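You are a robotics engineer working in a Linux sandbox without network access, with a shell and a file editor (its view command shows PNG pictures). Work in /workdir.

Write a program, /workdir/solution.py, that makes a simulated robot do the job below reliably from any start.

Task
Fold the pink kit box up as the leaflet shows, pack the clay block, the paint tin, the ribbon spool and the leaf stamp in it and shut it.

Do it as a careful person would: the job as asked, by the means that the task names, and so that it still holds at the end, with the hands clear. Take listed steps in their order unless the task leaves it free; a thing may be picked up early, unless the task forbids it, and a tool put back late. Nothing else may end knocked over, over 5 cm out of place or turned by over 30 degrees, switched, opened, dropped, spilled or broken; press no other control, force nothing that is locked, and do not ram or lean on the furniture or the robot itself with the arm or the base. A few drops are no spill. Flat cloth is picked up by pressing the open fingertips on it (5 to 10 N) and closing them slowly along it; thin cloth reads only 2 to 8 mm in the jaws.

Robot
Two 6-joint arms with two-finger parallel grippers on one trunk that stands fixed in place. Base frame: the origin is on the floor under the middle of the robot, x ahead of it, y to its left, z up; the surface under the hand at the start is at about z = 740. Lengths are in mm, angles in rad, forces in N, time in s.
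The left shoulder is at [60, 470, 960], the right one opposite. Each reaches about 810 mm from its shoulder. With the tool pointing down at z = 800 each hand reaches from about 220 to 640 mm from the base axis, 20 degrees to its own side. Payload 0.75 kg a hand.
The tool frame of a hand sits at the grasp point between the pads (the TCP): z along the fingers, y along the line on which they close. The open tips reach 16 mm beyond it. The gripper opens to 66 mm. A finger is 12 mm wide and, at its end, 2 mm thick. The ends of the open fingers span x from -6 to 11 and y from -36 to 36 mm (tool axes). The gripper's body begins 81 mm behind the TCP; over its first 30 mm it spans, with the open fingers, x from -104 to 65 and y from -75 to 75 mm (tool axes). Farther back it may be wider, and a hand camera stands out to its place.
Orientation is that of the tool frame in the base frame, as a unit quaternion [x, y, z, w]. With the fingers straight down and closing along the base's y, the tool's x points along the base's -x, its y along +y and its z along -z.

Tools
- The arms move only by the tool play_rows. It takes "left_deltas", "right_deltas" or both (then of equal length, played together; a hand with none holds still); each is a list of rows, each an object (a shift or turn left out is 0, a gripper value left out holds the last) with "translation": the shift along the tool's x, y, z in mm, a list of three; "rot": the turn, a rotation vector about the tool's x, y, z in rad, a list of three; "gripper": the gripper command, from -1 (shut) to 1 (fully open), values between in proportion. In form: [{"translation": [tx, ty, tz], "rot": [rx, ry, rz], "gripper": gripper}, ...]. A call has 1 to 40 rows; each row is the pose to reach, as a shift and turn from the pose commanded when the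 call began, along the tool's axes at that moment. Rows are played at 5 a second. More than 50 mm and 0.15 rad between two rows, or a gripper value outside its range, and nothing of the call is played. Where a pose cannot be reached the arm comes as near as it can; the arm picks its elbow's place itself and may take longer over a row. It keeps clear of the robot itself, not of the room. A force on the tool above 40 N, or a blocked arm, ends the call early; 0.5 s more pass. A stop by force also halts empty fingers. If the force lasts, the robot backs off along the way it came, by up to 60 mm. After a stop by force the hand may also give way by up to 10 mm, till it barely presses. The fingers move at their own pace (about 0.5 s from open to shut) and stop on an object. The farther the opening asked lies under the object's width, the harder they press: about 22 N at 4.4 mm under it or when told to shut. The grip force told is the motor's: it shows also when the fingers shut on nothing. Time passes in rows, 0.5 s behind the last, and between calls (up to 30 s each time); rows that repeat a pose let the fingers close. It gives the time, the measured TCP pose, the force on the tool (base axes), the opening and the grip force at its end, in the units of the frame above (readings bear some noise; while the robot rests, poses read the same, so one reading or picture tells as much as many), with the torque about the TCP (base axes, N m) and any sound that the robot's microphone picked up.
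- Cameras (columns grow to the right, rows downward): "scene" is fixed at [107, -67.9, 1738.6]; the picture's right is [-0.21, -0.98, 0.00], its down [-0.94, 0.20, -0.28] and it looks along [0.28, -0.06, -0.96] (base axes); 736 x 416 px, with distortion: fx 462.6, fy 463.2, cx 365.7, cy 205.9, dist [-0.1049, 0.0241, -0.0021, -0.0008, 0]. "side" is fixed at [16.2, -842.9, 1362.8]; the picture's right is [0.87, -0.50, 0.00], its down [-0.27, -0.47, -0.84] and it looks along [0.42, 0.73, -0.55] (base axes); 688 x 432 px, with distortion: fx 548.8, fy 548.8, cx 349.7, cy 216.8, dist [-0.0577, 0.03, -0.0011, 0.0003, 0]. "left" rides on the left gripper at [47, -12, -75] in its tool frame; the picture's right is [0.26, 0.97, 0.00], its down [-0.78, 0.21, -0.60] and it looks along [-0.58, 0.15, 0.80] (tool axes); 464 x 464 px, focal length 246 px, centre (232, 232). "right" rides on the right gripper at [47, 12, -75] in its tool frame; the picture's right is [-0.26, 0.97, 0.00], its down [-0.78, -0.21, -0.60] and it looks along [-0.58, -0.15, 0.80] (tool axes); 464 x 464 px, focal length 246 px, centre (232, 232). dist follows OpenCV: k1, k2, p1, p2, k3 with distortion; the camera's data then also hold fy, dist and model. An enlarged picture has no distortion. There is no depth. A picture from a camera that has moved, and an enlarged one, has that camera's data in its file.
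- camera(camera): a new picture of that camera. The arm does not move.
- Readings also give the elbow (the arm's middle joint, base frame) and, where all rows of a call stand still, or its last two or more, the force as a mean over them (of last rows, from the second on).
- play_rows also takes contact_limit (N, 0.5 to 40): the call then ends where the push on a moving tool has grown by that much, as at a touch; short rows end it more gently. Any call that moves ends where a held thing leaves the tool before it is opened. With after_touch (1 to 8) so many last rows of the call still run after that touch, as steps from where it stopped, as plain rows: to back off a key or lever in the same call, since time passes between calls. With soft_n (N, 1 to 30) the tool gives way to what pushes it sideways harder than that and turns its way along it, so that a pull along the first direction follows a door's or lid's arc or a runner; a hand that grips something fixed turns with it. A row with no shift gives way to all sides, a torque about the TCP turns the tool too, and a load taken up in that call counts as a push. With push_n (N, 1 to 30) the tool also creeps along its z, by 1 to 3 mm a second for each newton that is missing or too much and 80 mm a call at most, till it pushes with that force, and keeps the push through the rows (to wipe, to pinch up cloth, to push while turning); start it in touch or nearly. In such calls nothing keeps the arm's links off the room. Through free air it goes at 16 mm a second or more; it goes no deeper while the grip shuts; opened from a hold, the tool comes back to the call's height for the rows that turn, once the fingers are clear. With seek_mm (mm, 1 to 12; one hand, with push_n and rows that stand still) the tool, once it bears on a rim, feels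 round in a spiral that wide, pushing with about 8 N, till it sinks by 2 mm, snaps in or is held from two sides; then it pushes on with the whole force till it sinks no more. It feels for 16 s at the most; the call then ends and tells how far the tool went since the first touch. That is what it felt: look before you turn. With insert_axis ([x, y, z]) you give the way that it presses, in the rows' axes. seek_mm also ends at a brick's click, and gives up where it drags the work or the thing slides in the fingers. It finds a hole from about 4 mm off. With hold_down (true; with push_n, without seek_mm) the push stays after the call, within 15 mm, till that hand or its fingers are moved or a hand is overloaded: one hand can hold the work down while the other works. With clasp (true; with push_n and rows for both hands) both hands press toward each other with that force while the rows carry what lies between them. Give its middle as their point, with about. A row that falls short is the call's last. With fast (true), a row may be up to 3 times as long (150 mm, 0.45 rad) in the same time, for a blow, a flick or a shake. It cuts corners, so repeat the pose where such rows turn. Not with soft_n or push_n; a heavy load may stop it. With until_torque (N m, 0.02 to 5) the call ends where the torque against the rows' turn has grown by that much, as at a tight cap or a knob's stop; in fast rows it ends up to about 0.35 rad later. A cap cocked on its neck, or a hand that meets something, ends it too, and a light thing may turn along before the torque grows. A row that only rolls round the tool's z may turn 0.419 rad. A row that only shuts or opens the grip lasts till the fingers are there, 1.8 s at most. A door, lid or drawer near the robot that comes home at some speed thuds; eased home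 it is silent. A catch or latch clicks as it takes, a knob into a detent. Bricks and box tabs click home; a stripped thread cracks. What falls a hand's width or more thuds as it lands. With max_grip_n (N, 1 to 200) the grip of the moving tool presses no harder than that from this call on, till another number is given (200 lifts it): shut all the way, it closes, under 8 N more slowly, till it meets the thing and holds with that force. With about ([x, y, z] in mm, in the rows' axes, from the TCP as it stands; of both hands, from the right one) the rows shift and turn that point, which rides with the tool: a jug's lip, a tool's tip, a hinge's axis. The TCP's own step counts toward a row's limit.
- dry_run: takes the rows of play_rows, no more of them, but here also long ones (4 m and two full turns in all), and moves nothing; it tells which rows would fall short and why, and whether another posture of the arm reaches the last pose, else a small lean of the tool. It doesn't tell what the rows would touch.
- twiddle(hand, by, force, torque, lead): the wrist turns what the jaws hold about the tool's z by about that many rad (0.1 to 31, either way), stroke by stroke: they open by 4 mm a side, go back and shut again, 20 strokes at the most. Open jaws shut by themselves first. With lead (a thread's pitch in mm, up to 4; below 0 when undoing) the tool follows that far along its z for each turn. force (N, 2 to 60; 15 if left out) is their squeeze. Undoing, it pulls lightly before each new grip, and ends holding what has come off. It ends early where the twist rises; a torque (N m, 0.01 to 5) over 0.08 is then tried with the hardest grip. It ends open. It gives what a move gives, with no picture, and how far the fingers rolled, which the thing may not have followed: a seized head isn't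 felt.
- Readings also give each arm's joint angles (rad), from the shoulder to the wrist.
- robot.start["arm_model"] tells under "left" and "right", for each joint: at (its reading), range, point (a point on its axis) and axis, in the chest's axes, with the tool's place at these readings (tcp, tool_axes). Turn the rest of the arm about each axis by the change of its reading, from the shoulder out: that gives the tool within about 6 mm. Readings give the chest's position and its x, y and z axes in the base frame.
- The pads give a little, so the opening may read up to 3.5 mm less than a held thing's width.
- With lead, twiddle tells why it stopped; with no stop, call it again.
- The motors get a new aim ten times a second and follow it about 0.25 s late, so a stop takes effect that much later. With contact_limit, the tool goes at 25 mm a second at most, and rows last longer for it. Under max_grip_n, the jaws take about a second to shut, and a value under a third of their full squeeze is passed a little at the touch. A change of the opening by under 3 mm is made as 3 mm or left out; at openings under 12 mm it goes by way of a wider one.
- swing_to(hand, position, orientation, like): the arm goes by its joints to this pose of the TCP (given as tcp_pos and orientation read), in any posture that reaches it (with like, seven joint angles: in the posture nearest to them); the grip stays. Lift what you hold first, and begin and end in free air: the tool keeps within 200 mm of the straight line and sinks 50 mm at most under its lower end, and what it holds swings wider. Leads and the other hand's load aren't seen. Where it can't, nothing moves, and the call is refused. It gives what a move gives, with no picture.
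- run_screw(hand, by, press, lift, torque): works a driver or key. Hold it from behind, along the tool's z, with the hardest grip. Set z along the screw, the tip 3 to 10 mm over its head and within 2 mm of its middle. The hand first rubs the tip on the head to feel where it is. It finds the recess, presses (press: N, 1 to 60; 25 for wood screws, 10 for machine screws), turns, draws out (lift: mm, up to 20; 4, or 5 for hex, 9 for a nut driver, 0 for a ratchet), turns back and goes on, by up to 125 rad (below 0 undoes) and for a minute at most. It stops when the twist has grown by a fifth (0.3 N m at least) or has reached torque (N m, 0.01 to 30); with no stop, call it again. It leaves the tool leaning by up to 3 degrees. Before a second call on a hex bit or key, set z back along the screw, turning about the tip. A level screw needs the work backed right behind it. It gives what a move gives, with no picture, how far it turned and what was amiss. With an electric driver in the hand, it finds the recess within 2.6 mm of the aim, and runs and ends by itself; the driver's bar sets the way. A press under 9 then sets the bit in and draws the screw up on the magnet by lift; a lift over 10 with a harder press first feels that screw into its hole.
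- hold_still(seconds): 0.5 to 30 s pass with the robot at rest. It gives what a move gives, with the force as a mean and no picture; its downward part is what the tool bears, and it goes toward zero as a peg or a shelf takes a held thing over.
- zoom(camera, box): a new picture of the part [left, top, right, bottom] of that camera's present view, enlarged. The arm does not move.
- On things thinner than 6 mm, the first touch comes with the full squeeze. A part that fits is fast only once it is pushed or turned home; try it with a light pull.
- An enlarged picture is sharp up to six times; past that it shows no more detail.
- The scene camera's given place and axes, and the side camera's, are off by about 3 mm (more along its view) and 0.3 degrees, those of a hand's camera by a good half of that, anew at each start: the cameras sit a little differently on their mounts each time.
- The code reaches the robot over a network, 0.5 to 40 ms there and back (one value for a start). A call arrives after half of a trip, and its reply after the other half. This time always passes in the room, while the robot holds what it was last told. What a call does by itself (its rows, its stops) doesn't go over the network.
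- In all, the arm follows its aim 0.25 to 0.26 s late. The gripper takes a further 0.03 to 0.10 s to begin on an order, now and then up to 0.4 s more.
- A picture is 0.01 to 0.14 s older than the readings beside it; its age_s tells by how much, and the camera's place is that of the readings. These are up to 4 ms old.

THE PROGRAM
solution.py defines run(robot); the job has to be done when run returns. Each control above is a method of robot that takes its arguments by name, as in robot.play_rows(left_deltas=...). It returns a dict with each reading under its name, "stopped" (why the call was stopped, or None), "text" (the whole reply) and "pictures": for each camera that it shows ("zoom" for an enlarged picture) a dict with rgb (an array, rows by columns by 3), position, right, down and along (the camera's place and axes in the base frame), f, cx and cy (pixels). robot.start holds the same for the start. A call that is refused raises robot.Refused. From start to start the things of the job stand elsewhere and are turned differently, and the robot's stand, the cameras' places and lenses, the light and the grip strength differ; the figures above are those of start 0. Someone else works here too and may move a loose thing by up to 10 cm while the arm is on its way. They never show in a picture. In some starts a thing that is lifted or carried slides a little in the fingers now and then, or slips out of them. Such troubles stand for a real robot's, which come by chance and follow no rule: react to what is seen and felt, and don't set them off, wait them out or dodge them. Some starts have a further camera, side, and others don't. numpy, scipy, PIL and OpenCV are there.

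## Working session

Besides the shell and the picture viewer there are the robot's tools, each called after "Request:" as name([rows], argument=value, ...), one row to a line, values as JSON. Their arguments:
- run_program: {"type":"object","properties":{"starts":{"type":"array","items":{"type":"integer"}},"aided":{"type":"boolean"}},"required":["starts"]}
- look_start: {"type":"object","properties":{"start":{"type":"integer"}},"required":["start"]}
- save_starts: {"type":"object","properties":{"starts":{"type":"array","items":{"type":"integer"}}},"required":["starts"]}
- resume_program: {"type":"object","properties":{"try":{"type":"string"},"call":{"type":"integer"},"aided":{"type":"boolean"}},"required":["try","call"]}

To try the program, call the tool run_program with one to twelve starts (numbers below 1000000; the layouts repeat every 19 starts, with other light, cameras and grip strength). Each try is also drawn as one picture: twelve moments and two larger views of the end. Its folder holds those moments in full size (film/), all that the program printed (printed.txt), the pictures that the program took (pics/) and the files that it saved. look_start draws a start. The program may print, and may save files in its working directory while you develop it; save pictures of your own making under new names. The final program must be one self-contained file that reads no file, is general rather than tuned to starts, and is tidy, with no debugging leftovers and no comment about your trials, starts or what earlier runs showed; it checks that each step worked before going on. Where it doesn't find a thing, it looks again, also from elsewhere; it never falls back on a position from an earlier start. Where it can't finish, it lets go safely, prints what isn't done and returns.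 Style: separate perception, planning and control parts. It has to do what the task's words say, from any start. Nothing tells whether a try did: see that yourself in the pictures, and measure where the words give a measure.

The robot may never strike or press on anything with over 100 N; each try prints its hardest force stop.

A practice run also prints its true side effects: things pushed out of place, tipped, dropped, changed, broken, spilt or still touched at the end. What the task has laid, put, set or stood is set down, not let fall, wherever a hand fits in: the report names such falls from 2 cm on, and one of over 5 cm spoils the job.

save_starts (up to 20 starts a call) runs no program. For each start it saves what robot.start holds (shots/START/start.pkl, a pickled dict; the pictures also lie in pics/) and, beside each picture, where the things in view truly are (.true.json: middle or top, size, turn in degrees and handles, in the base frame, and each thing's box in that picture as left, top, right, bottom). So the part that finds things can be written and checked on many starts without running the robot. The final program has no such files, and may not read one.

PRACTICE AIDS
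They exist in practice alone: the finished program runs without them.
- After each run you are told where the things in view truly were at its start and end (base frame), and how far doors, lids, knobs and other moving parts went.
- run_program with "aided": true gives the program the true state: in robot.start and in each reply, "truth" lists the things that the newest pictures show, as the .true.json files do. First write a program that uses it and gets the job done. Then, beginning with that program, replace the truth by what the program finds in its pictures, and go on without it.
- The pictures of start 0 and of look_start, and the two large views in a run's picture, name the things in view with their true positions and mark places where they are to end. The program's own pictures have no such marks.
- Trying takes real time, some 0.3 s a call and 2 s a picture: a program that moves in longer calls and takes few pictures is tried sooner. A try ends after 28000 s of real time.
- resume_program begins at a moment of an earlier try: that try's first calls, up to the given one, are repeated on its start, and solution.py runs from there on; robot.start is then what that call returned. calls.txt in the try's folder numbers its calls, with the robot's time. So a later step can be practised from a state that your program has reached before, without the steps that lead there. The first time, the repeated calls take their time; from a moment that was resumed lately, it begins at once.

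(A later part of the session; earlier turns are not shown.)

```bash
cd /workdir && ls && wc -l src/*.py dev.py solution.py && cat solution.py && cat dev.py
```

```text
__pycache__
ctl.py
dev.py
exp.py
kin.py
lib0.py
old
pics
runs
sheet.py
shots
solution.py
src
start0
tl.sh
tmp
   309 src/1_geometry.py
   190 src/2_vision.py
   270 src/3_belief.py
   236 src/4_control.py
   679 src/5_planning.py
   370 src/6_job.py
   120 dev.py
     4 solution.py
  2178 total
exec(open('/workdir/dev.py').read())
def tr1(job): trace(job,['back','lid','wing-','wing+','flap','front'],12)
def run(robot):
    job=stages(robot,[sync,tr1,'shut_lid'],'/workdir/runs/055_start2/ck_pack.pkl'); show(job,'end'); job.rig.robot.hold_still(seconds=30); show(job,'later')
"""development harness: runs stages of the job from src/, with checkpoints and comparisons with the truth"""
import glob,pickle,copy,os,sys,time,traceback,types
M=types.ModuleType('job'); sys.modules['job']=M
exec(compile(''.join(open(f).read() for f in sorted(glob.glob('/workdir/src/[1-9]*.py'))),'ALL','exec'),M.__dict__)
globals().update({k:v for k,v in M.__dict__.items() if not k.startswith('__')})
np.set_printoptions(precision=1,suppress=True,linewidth=220)
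TN={'side-':'left side','side+':'right side','front ear-':'left front ear','front ear+':'right front ear','back ear-':'left back ear','back ear+':'right back ear','front':'front wall','top':'wall top','inner':'inner wall','back':'back wall','lid':'lid','wing-':'left lid wing','wing+':'right lid wing','flap':'lid flap'}
class Proxy:
    def __init__(s,r,n=0): s.r=r; s.n=n; s.start=r.start; s.Refused=r.Refused; s.truth={}; s.time=0; s.note(r.start); s.log=open('log.txt','a')
    def note(s,rep):
        for t in rep.get('truth') or []: s.truth[t['name']]=t
        s.time=rep.get('time',s.time); s.last=rep
    def __getattr__(s,k):
        def f(*a,**kw):
            s.n+=1; rep=getattr(s.r,k)(*a,**kw); s.note(rep)
            for l in rep.get('text','').split('\n'):
                if l.startswith('heard'): (L if 'click' in l else print)('   [%d] %s'%(s.n,l[:110]))
            return rep
        return f
def L(*a): print(*a,file=open('log.txt','a'))
def st(p): return np.array([p@ALONG,p@ACROSS])
def tr(r,k): return r.truth.get('pink kit box '+TN.get(k,'-'),{}).get('now',np.nan)
SEEN={}
def state(job,tag=''):
    r=job.rig.robot; b=job.box; t=r.truth.get('pink kit box'); e=''
    if t: e='err %s'%np.r_[b.origin[:2]-t['centre'][:2],(b.yaw+90-t['yaw']+180)%360-180]
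    (L if QUIET else print)(tag,'#%d t=%.0f'%(r.n,r.time),'box',st(b.origin),'%.1f'%b.yaw,e,' '.join('%s=%.0f/%.0f'%(k.replace(' ear','E'),a,tr(r,k)) for k,a in b.angles.items() if (abs(a)>1 or abs(tr(r,k))>2) and (abs(a-SEEN.get(k,(0,0))[0])>2 or abs(tr(r,k)-SEEN.get(k,(0,0))[1])>2)))
    SEEN.update({k:(a,tr(r,k)) for k,a in b.angles.items()})
def save(job,name):
    r=job.rig.robot; job.rig.robot=None; pickle.dump((job,r.n),open(f'ck_{name}.pkl','wb')); job.rig.robot=r
def load(robot,path):
    job,n=pickle.load(open(path,'rb')); job.rig.robot=Proxy(robot,n); job.rig.__dict__.setdefault('clicks',0)
    if 'scene' not in job.__dict__:
        job.scene=M.Scene(); job.scene.belief,job.scene.loose,job.scene.leaflet=job.belief,job.things,job.leaflet; job.back_raised=False
    if 'things' in job.scene.__dict__:
        job.scene.loose,job.scene.packed={},{}
        for t in job.scene.__dict__.pop('things').values(): job.scene.note(t)
    SEEN.update({k:(a,np.nan) for k,a in job.box.angles.items()}); return job
def hook():
    obs=M.Belief.observe; ch=M.Belief.choose; inside=[]
    def observe(s,shot):
        f=obs(s,shot); L('  try' if inside else 'look',shot.camera,f.matched,round(f.share,2),'sur %.1f'%f.surprise,*(['misfit',misfit(s.corrected(shot),s.box)] if inside else [f.values[:3],np.degrees(f.values[3:6])]),f.values[6:],'' if f.good else 'POOR'); return f
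    M.Belief.observe=observe
    def choose(s,shots,g):
        inside.append(1); r=ch(s,shots,g); inside.pop(); L('chose',r,len(g),{k:round(s.box.angles[k]) for x in g for k in x}); return r
    M.Belief.choose=choose
    sh=M.Scene.shows
    def shows(s,shot,folds):
        v=s.belief.corrected(shot); b=s.box; r=sh(s,shot,folds)
        L('shows',r,{k:round(a) for k,a in folds.items()},[int(misfit(v,b.bent({n:b.angles[n]+p*(a-b.angles[n]) for n,a in folds.items()}))) for p in (0,.15,.3,.6,.8,1,1.2)]); return r
    M.Scene.shows=shows
    play=M.Rig.play
    def p(s,paths,**k):
        try: play(s,paths,**k)
        except M.Trouble as e: L('T STOP',str(e)[:150]); raise
        finally: L('#%d'%s.robot.n,*['%s n=%d tip %s z%.1f miss %s gap %.1f'%(h,len(r),st(s.arms[h].tip),s.arms[h].tip[2]-740,s.arms[h].tip-s.arms[h].goal.tip,s.arms[h].gap) for h,r in paths.items()],' '.join('%s=%.0f'%(k.replace(' ear','E'),tr(s.robot,k)) for k in TN if abs(tr(s.robot,k))>2))
    M.Rig.play=p
    bp=M.best_pair
    def b(f,s):
        L('plans',len(f),len(s)); r=bp(f,s); L('pair',*[(x.hand,getattr(x.ways,'keywords',None)) for x in r]); return r
    M.best_pair=b
    bt=M.plan_transfer
    def t(arms,thing,*a):
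        r=bt(arms,thing,*a); L('transfer',thing.name,st(thing.foot),'->',st(r[2].foot),r[0].hand,tuple(r[1]),'%.0f'%(r[2].yaw-thing.yaw)); return r
    M.plan_transfer=t
    ft=M.find_thing
    def f(v,name,*a):
        r=ft(v,name,*a); L('thing',name,a[1],st(r[0].foot),r[0].yaw,'%.2f'%r[1]); return r
    M.find_thing=f
hook()
NAMES='side- side+ fear- fear+ front roll bear- bear+ wing+ wing- flap lift back pack shut'.split()
QUIET=[]
def stages(robot,names,ck=None):
    """names: 'begin', step names or ranges 'a..b' of NAMES, or functions(job)"""
    job=load(robot,ck) if ck else M.Job(Proxy(robot)); todo=[]
    for n in names: todo+=NAMES[NAMES.index(n.split('..')[0]):NAMES.index(n.split('..')[1])+1] if isinstance(n,str) and '..' in n else [n]
    steps=dict(zip(NAMES,job.steps()))
    try:
        for n in todo:
            t0=time.process_time(); L('STAGE',n)
            if n in steps: job.carry_out(steps[n])
            elif isinstance(n,str): getattr(job,n)()
            else: n(job); n=n.__name__
            state(job,n+' cpu%.0f'%(time.process_time()-t0)); save(job,n)
        if QUIET: print('finished')
    except Exception as e:
        del QUIET[:]; print(e if isinstance(e,M.Trouble) else traceback.format_exc()[-700:]); state(job,'FAILED in %s'%n)
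    return job
def why(job,strokes,subject,room):
    for s in strokes:
        ways=s.ways(subject); k=getattr(s.ways,'keywords',{})
        try: rows=[Row(job.arms[s.hand].joints(w.tip,w.R),w.gap,NO_FORCE) for w in ways]
        except Trouble: continue
        q=np.array([r.q for r in rows]); sl=np.minimum(q-JOINT_LOW,JOINT_HIGH-q); i,j=np.unravel_index(sl.argmin(),sl.shape)
        c,r=job.arms[s.hand].spheres(rows); f=FINGERS
        parts=dict(chest=np.maximum(c[...,0]-CHEST,c[...,2]-880)-15-r,wall=WALL-8-c@ALONG-r,fing=room.for_fingers.query(c[:,:f])[0]-r[:,:f],body=room.for_body.query(c[:,f:])[0]-r[:,f:]-6,table=c[:,f:,2]-740-r[:,f:]-6)
        print(s.hand,{a:b for a,b in k.items() if a not in('size','name','last')},'slack %.2f way%d q%d'%(sl.min(),i,j+1),' '.join('%s %.0f@%d,%d'%(n,p.min(),*np.unravel_index(p.argmin(),p.shape)) for n,p in parts.items() if p.min()<20))
def trace(job,names,chunk=1):
    """from now on strokes run in short calls and are logged"""
    r=job.rig.robot; stroke=M.Rig.stroke.__wrapped__ if hasattr(M.Rig.stroke,'__wrapped__') else M.Rig.stroke; play=M.Rig.play; ctx={}
    def s(rig,hand,ways,holder_=None,shows=None):
        holder=holder_ or OTHER[hand]
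        ctx.update(hand=hand,holder=holder,box=job.box,c0=np.array(r.truth['pink kit box']['centre']),h0=rig.arms[holder].tip,y0=r.truth['pink kit box']['yaw'])
        def p(rig,paths,**k):
            for i in range(0,len(paths[hand]),chunk):
                play(rig,{h:x[i:i+chunk] for h,x in paths.items()},**k); A=rig.arms[hand]; b=ctx['box']; t=r.truth['pink kit box']
                I=lambda v:','.join('%d'%round(x) for x in v); L('T at',I(b.local(A.tip)),'push',I(A.goal.push@b.R),'lag',I((A.goal.tip-A.tip)@b.R),'gap %.0f/%.0f'%(A.aim.gap,A.gap),'|',' '.join('%.0f'%tr(r,n) for n in names),'| box',I((t['centre']-ctx['c0'])@b.R),'%.0f'%(t['yaw']-ctx['y0']),'F %.0f %.0f'%tuple(np.linalg.norm(r.last[h+'_wrist_force']) for h in (hand,holder)))
                if ctx.get('joints') or getattr(M,'JOINTS',0): L('J q',np.round(1000*A.q).astype(int),'err',np.round(1000*(A.q-A.aim.q)).astype(int),'load',np.round(1000*(A.loaded-A.aim.q)).astype(int),'lead',np.round(1000*A.lead).astype(int),'F',np.array(r.last[hand+'_wrist_force'])@b.R)
        M.Rig.play=p
        try: stroke(rig,hand,ways,holder_,shows)
        finally: M.Rig.play=play
    s.__wrapped__=stroke; M.Rig.stroke=s
def untrace(job): M.Rig.stroke=M.Rig.stroke.__wrapped__
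def sync(job):
    """a replay may have gone otherwise than the first run: take new bearings"""
    for h in HANDS: job.arms[h].read(job.rig.robot.start); job.arms[h].lose_track(); job.rig.regain_track(h)
    job.survey()
def show(job,tag):
    r=job.rig.robot; job.rig.shoot('scene'); T=r.truth; z=lambda n:T['pink kit box '+n]['centre'][2]
    L('T',tag,'t=%.0f'%r.time,'lid z',z('lid'),'flap z',z('lid flap'),*['%s=%.1f'%(n,tr(r,n)) for n in ('back','lid','flap','wing-','wing+','back ear+','back ear-')])
```

```bash
cd /workdir && cat src/6_job.py
```

```text
# ========================================================================= the job

ATTEMPTS = 4
MOST_LAG = 13  # how far the hand may stay behind while the lid is not stuck
SETTING_TIME = 20  # s for which the lid is held shut, so that its creases set
GAP_SLACK = 6  # how far the opening may read from the width of a thing that is held
ROLLED = TRAY | {"top": 75, "inner": 104}
UNROLLED = [WALLS_UP | {"front": 49, "top": 55, "inner": 34}, WALLS_UP | {"front": 44, "top": 20, "inner": 8}]

# act() does a step once. outcomes are the folds that it may leave, the wanted ones first, and
# done() tells whether it is finished. The folds in `settles` are then known without looking.
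Step = namedtuple("Step", "task act outcomes done attempts settles", defaults=(ATTEMPTS, {}))


class Job:
    def __init__(self, robot):
        self.scene = Scene()
        self.rig = Rig(robot, self.scene.belief)
        self.arms = self.rig.arms
        self.back_raised = False

    @property
    def box(self):
        return self.scene.box

    def steps(self):
        """The leaflet's steps, with the packing before the last."""
        def fold(task, place, work, name, angles, least, **more):
            return Step(task, partial(self.fold, place, work), [{name: angle} for angle in angles],
                        lambda: self.box.angles[name] > least, **more)

        def back_ear(task, place, mark):
            name = "back ear" + mark
            return fold(task, place, back_ear_work(mark), name, (92, 30), 60, settles={name: 92})

        lifts = variants(lid_lift_ways, (-250, -235), (25, 15), ["right"], last=60)
        return [
            fold("raising the right-hand wall", SIDES_PLACE, side_work("-"), "side-", (64, 8, 35), 52),
            fold("raising the left-hand wall", SIDES_PLACE, side_work("+"), "side+", (64, 8, 35), 52),
            fold("folding the right-hand front ear", SIDES_PLACE, front_ear_work("-"), "front ear-", (70, 35), 55),
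            fold("folding the left-hand front ear", SIDES_PLACE, front_ear_work("+"), "front ear+", (70, 35), 55),
            fold("raising the front wall", FRONT_PLACE, front_work(), "front", (44, 8), 30),
            Step("rolling the front wall over", self.lock_front, [ROLLED] + UNROLLED, self.tray_locked, 7, TRAY),
            back_ear("folding the right-hand back ear", FRONT_PLACE, "-"),
            back_ear("folding the left-hand back ear", BACK_PLACE, "+"),
            fold("folding the left-hand wing", BACK_PLACE, wing_work("+"), "wing+", (88, 8, 50), 83),
            fold("folding the right-hand wing", BACK_PLACE, wing_work("-"), "wing-", (88, 8, 50), 83),
            fold("folding the flap", BACK_PLACE, flap_work(), "flap", (76, 8, 45), 68),
            Step("lifting the lid", partial(self.fold, PACK_PLACE, lid_work(lifts, 60)),
                 [{"back": LIFTED_REST, "lid": -2}], lambda: self.box.angles["back"] + self.box.angles["lid"] > 6),
            Step("raising the back wall", self.raise_back, [{"back": BACK_REST, "lid": -2}], lambda: self.back_raised),
            Step("packing the things", self.pack_next, [], lambda: not self.unpacked(), 14),
            Step("shutting the lid", self.shut_lid,
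                 [{"back": back, "lid": lid} for back, lid in ((88, 92), (85, 68), (80, 45), (45, 30), (BACK_REST, 0))],
                 lambda: self.box.angles["back"] + self.box.angles["lid"] > 174),
        ]

    def begin(self):
        for hand in HANDS:
            self.rig.regain_track(hand)
        self.survey()
        self.calibrate()

    def carry_out(self, step):
        """Do a step, look whether it worked, and do it again if not."""
        for _ in range(step.attempts):
            unchanged = [{name: self.box.angles[name] for name in folds} for folds in step.outcomes[:1]]
            guesses = step.outcomes + unchanged
            try:
                step.act()
            except Trouble as trouble:
                print(f"{step.task}: {trouble}")
                guesses = unchanged + step.outcomes
                self.let_go()
            self.review(guesses)
            if step.done():
                for name, angle in step.settles.items():
                    self.scene.belief.reset(name, angle, 0.4)
                return
        raise Trouble(f"{step.task} did not work")

    # ---- looking

    def survey(self, guesses=()):
        """With the hands out of the way, look at the whole table."""
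        self.go_home(*HANDS)
        for _ in range(3):
            self.scene.belief.loosen("box", [3, 3, 1.5])
            if self.scene.take_in(self.rig.shoot("scene"), [{}, *guesses]):
                return
        raise Trouble("the box is not to be seen")

    def review(self, guesses):
        """See which of the guesses about the folds is right: first from close by, then from above."""
        near = [hand for hand in HANDS if not self.at_home(hand)]
        if near:
            self.scene.belief.loosen("box", [4, 4, 2])
            self.scene.belief.choose([self.rig.shoot(hand) for hand in near], guesses or [{}])
        self.survey(guesses)

    def sight(self, hand):
        """A hand takes a close look at the box, which has to lie where it was seen."""
        if not self.scene.belief.observe(self.rig.shoot(hand)).good:
            raise Trouble(f"the {hand} hand does not see the box where it lay")

    def look_from(self, strokes):
        """The corrected shot from the best of these vantages, or None if none is free."""
        for plan in feasible(self.arms, strokes, None, self.room())[:1]:
            self.approach(plan.stroke)
            shot = self.rig.shoot(plan.stroke.hand)
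            self.scene.belief.observe(shot)
            return self.scene.belief.corrected(shot)
        return None

    def calibrate(self):
        """Each hand looks at the blank from several sides, which shows the faults of its readings."""
        for hand in HANDS:
            points = [self.box.at(*spot) for spot in ((130, 0), (60, 60), (60, -60), (0, -90))]
            for facing in (-100, -35, 35, 100):
                self.look_from(vantages(hand, points, facing))
            self.survey()

    def search(self, names):
        """The hands look over the table, part by part, till these things are found."""
        for hand, along, across in (("right", 280, 480), ("left", 480, 240), ("right", 100, 500),
                                    ("left", 450, 390), ("left", 300, 260), ("right", 0, 420)):
            if all(name in self.scene.things for name in names):
                return
            point = on_table(along, across)
            view = self.look_from([stroke for facing in range(-135, 136, 45) for stroke in vantages(hand, [point], facing)])
            if view:
                self.scene.note_things(view, point, 130)
            self.survey()
        if any(name not in self.scene.things for name in names):
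            raise Trouble("the " + " or the ".join(names) + " is not to be found")

    # ---- moving the hands

    def room(self, without=None):
        return Room(np.vstack([self.scene.obstacles(without), standing(self.box.cloud())]))

    def travel(self, hand, goal, load=None):
        arm, other, room = self.arms[hand], self.arms[OTHER[hand]], self.room(without=load)
        if not arm.tracked:
            self.rig.regain_track(hand)
        target = arm.spheres([Row(arm.joints(goal.tip, goal.R), goal.gap, NO_FORCE)])
        rows = apart(target, other.spheres([other.aim])) > 0 and route(arm, goal, room, other, bool(load))
        if not rows and goal is not HOME[hand]:
            self.go_home(other.hand)
            rows = route(arm, goal, room, other, bool(load))
        if not rows:
            raise NoRoom(f"the {hand} hand finds no free way")
        self.rig.play({hand: rows})

    def at_home(self, hand):
        return np.linalg.norm(self.arms[hand].goal.tip - HOME[hand].tip) < 25

    def go_home(self, *hands):
        """If one hand is in the other's way, it goes first."""
        for hand in hands[:-1]:
            with contextlib.suppress(NoRoom):
                self.go_home(hand)
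        for hand in reversed(hands):
            if not self.at_home(hand):
                self.travel(hand, HOME[hand])

    def approach(self, *strokes):
        """Bring each hand to the start of its stroke."""
        goals = {stroke.hand: stroke.ways(self.box)[0] for stroke in strokes}
        for _ in range(2):
            for hand, goal in goals.items():
                now = self.arms[hand].goal
                if np.linalg.norm(now.tip - goal.tip) > 1 or np.abs(now.R - goal.R).max() > 0.02:
                    self.travel(hand, goal)

    def let_go(self):
        """Both hands open a little and rise, the one that holds the work down last."""
        for arm in sorted(self.arms.values(), key=lambda arm: -arm.aim.push[2]):
            if not self.at_home(arm.hand):
                with contextlib.suppress(Trouble):
                    self.rig.lift_off(arm.hand, gap=np.clip(arm.gap + 12, 28, OPEN))

    # ---- moving the things

    def transfer(self, name, targets):
        """Take a thing and set it down on one of the targets, or on the way to one."""
        take, grip, target = plan_transfer(self.arms, self.scene.things[name], targets, self.box, self.scene.obstacles(name))
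        thing, box = self.pick_up(name, take, grip), self.box
        try:
            self.travel(take.hand, putting_ways(target, grip)[0], load=name)
            if target.foot[2] > TABLE_Z:
                self.sight(take.hand)
                target = target._replace(foot=self.box.at(*box.local(target.foot)))
        except Slipped:
            raise
        except Trouble:
            target = thing
            self.travel(take.hand, putting_ways(target, grip)[0], load=name)
        self.rig.move({take.hand: putting_ways(target, grip)})
        self.rig.move({take.hand: leaving_ways(target, grip)}, max_grip_n=200)
        self.scene.note(target)

    def pick_up(self, name, take, grip):
        """Gives the thing as it lay."""
        hand, arm, thing = take.hand, self.arms[take.hand], self.scene.things[name]
        self.travel(hand, take.ways(thing)[0])
        seen, likeness = find_thing(self.scene.belief.corrected(self.rig.shoot(hand)), name, thing.foot, 25, thing.foot[2])
        twist = 0 if thing.kind.round else (seen.yaw - thing.yaw + 90) % 180 - 90
        if likeness < 0.6 or abs(twist) > 12 or np.linalg.norm(seen.foot - thing.foot) > 18:
            raise Trouble(f"the {name} is not where it was seen")
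        thing = seen._replace(yaw=thing.yaw + twist)
        self.scene.note(thing)
        ways = take.ways(thing)
        self.rig.move({hand: ways})
        self.rig.play({hand: [arm.aim._replace(gap=0)] * 4}, max_grip_n=thing.kind.grip)
        if abs(arm.gap - grip_width(thing, grip)) > GAP_SLACK:
            raise Trouble(f"the {name} is not in the grip")
        self.rig.move({hand: [ways[-1]._replace(tip=ways[-1].tip + 30 * UP, gap=0, step=15)]})
        return thing

    def unpacked(self):
        return [name for name in KINDS if name not in self.scene.packed]

    def pack_next(self):
        name = self.unpacked()[0]
        self.search([name])
        if not lies_at(self.box, PACK_PLACE.box, 20, 8):
            self.bring(PACK_PLACE, around(PACK_PLACE, self.box)[0])
        self.transfer(name, packing_spots(self.scene.things[name], self.box, self.scene.obstacles(name)))

    def clear_the_way(self, place, goal):
        """Set aside the things that lie where the box is going to be moved or folded."""
        self.search(list(KINDS))
        for _ in range(12):
            swept = swept_by(self.box, goal, place)
            in_the_way = [thing for thing in self.scene.loose.values() if gaps_to(swept, thing.cloud()).min() < SWEEP_MARGIN]
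            if not in_the_way:
                return
            thing = min(in_the_way, key=lambda thing: thing.foot @ ACROSS)
            try:
                self.transfer(thing.name, parking_spots(thing, swept, self.scene.obstacles(thing.name)))
            except NoRoom:
                raise
            except Trouble as trouble:
                print(f"setting the {thing.name} aside: {trouble}")
                self.let_go()
            self.survey()
        raise Trouble("the things would not be got out of the way")

    # ---- moving the box

    def bring(self, place, goal):
        for _ in range(4):
            self.clear_the_way(place, goal)
            if self.tray_locked():
                self.tow(goal)
            else:
                self.slide(goal)
            self.survey()
            if lies_at(self.box, goal, 10, 4):
                return
        raise Trouble("the box would not be moved into place")

    def slide(self, goal):
        """Both hands press on the flat card and slide it."""
        strokes = plan_slide(self.arms, self.box, goal, self.room())
        self.approach(*strokes)
        self.sight("left")
        paths = {stroke.hand: stroke.ways(self.box) for stroke in strokes}
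        self.rig.move({hand: ways[:3] for hand, ways in paths.items()})
        self.scene.expect(goal, 20)
        self.rig.move(dragged({hand: ways[2:] for hand, ways in paths.items()}))
        self.rig.lift_off(*HANDS)

    def tow(self, goal):
        """One hand takes the tray by its front wall and draws it along."""
        strokes = [towing(stroke, goal) for stroke in variants(wall_grip_ways, (20, 0, 40, -20, 55, -40))]
        stroke = best(feasible(self.arms, strokes, self.box, Room(self.scene.obstacles())))
        self.approach(stroke)
        self.sight(stroke.hand)
        ways = [way._replace(step=min(way.step, 20)) for way in stroke.ways(self.box)]
        self.scene.expect(goal, 8)
        self.rig.move({stroke.hand: ways})
        self.rig.lift_off(stroke.hand, gap=34)

    # ---- folding

    def get_ready(self, place, work):
        """Bring the box to where there is room for some work, and the hands over it. Gives their strokes."""
        pair = None
        if lies_at(self.box, place.box, 22, 8):
            self.clear_the_way(place, self.box)
            with contextlib.suppress(NoRoom):
                pair = pair_up(self.arms, work, self.box, self.scene.obstacles())
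        if not pair:
            self.bring(place, plan_place(self.arms, work, place, self.box, self.scene.leaflet))
            pair = pair_up(self.arms, work, self.box, self.scene.obstacles())
        self.approach(*reversed(pair))
        self.sight(pair[0].hand)
        return pair

    def fold(self, place, work):
        """One hand holds the card down while the other makes its stroke."""
        stroke, hold = self.get_ready(place, work)
        self.rig.move({hold.hand: hold.ways(self.box)})
        self.rig.stroke(stroke.hand, stroke.ways(self.box), hold.hand, self.scene.shows)
        self.rig.lift_off(hold.hand)

    def tray_locked(self):
        return self.rig.clicks > 0

    def lock_front(self):
        """Roll the front wall over the ears; once it is rolled, press its tabs home."""
        if min(self.box.angles[name] for name in ("front", "side+", "side-")) > 78:
            self.seat_tabs()
            return
        roll, prop = self.get_ready(FRONT_PLACE, roll_work())
        self.sight(prop.hand)
        self.rig.move({prop.hand: prop.ways(self.box)})
        self.rig.stroke(roll.hand, roll.ways(self.box), prop.hand)
        self.rig.lift_off(roll.hand, gap=30)
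        self.rig.lift_off(prop.hand, gap=54)

    def seat_tabs(self):
        """Press on the rolled wall till both tabs have clicked."""
        for u, alongs in ((87, (30, 0, -30)), (85, (-40, -20, 0)), (89, (40, 20, 0))):
            strokes = variants(seat_ways, alongs, (0, 12, -12, 24, -24), u=u)
            stroke = best(feasible(self.arms, strokes, self.box, Room(self.scene.obstacles(), self.box.cloud())))
            self.approach(stroke)
            self.sight(stroke.hand)
            self.rig.stroke(stroke.hand, stroke.ways(self.box))
            if self.rig.clicks > 1:
                return

    def raise_back(self):
        self.fold(PACK_PLACE, lid_work(lid_pushes(back_ways), 90))
        self.back_raised = True

    def shut_lid(self):
        """One hand pushes the lid over, while the other holds the tray and guides the flap into it."""
        push, guide = self.get_ready(PACK_PLACE, shut_work())
        self.sight(guide.hand)
        pushing, guiding = push.ways(self.box), guide.ways(self.box)
        self.rig.stroke(guide.hand, guiding[:-2])
        self.rig.stroke(push.hand, pushing[:-14])
        for way in pushing[-14:-4]:
            self.rig.stroke(push.hand, [way])
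            if np.linalg.norm(self.arms[push.hand].tip - way.tip) > MOST_LAG:
                raise Trouble("the lid does not go down")
        self.rig.stroke(guide.hand, guiding[-2:])
        self.rig.stroke(push.hand, pushing[-4:-3])
        self.rig.rest(SETTING_TIME)
        self.rig.stroke(push.hand, pushing[-3:])


def run(robot):
    job = Job(robot)
    steps_left = job.steps()
    try:
        job.begin()
        while steps_left:
            job.carry_out(steps_left[0])
            del steps_left[0]
        print("The box is folded, packed and shut.")
    except Trouble as trouble:
        print(f"Stopped: {trouble}. Not done: {', '.join(step.task for step in steps_left)}.")
        job.let_go()
        with contextlib.suppress(Trouble):
            job.go_home(*HANDS)
```

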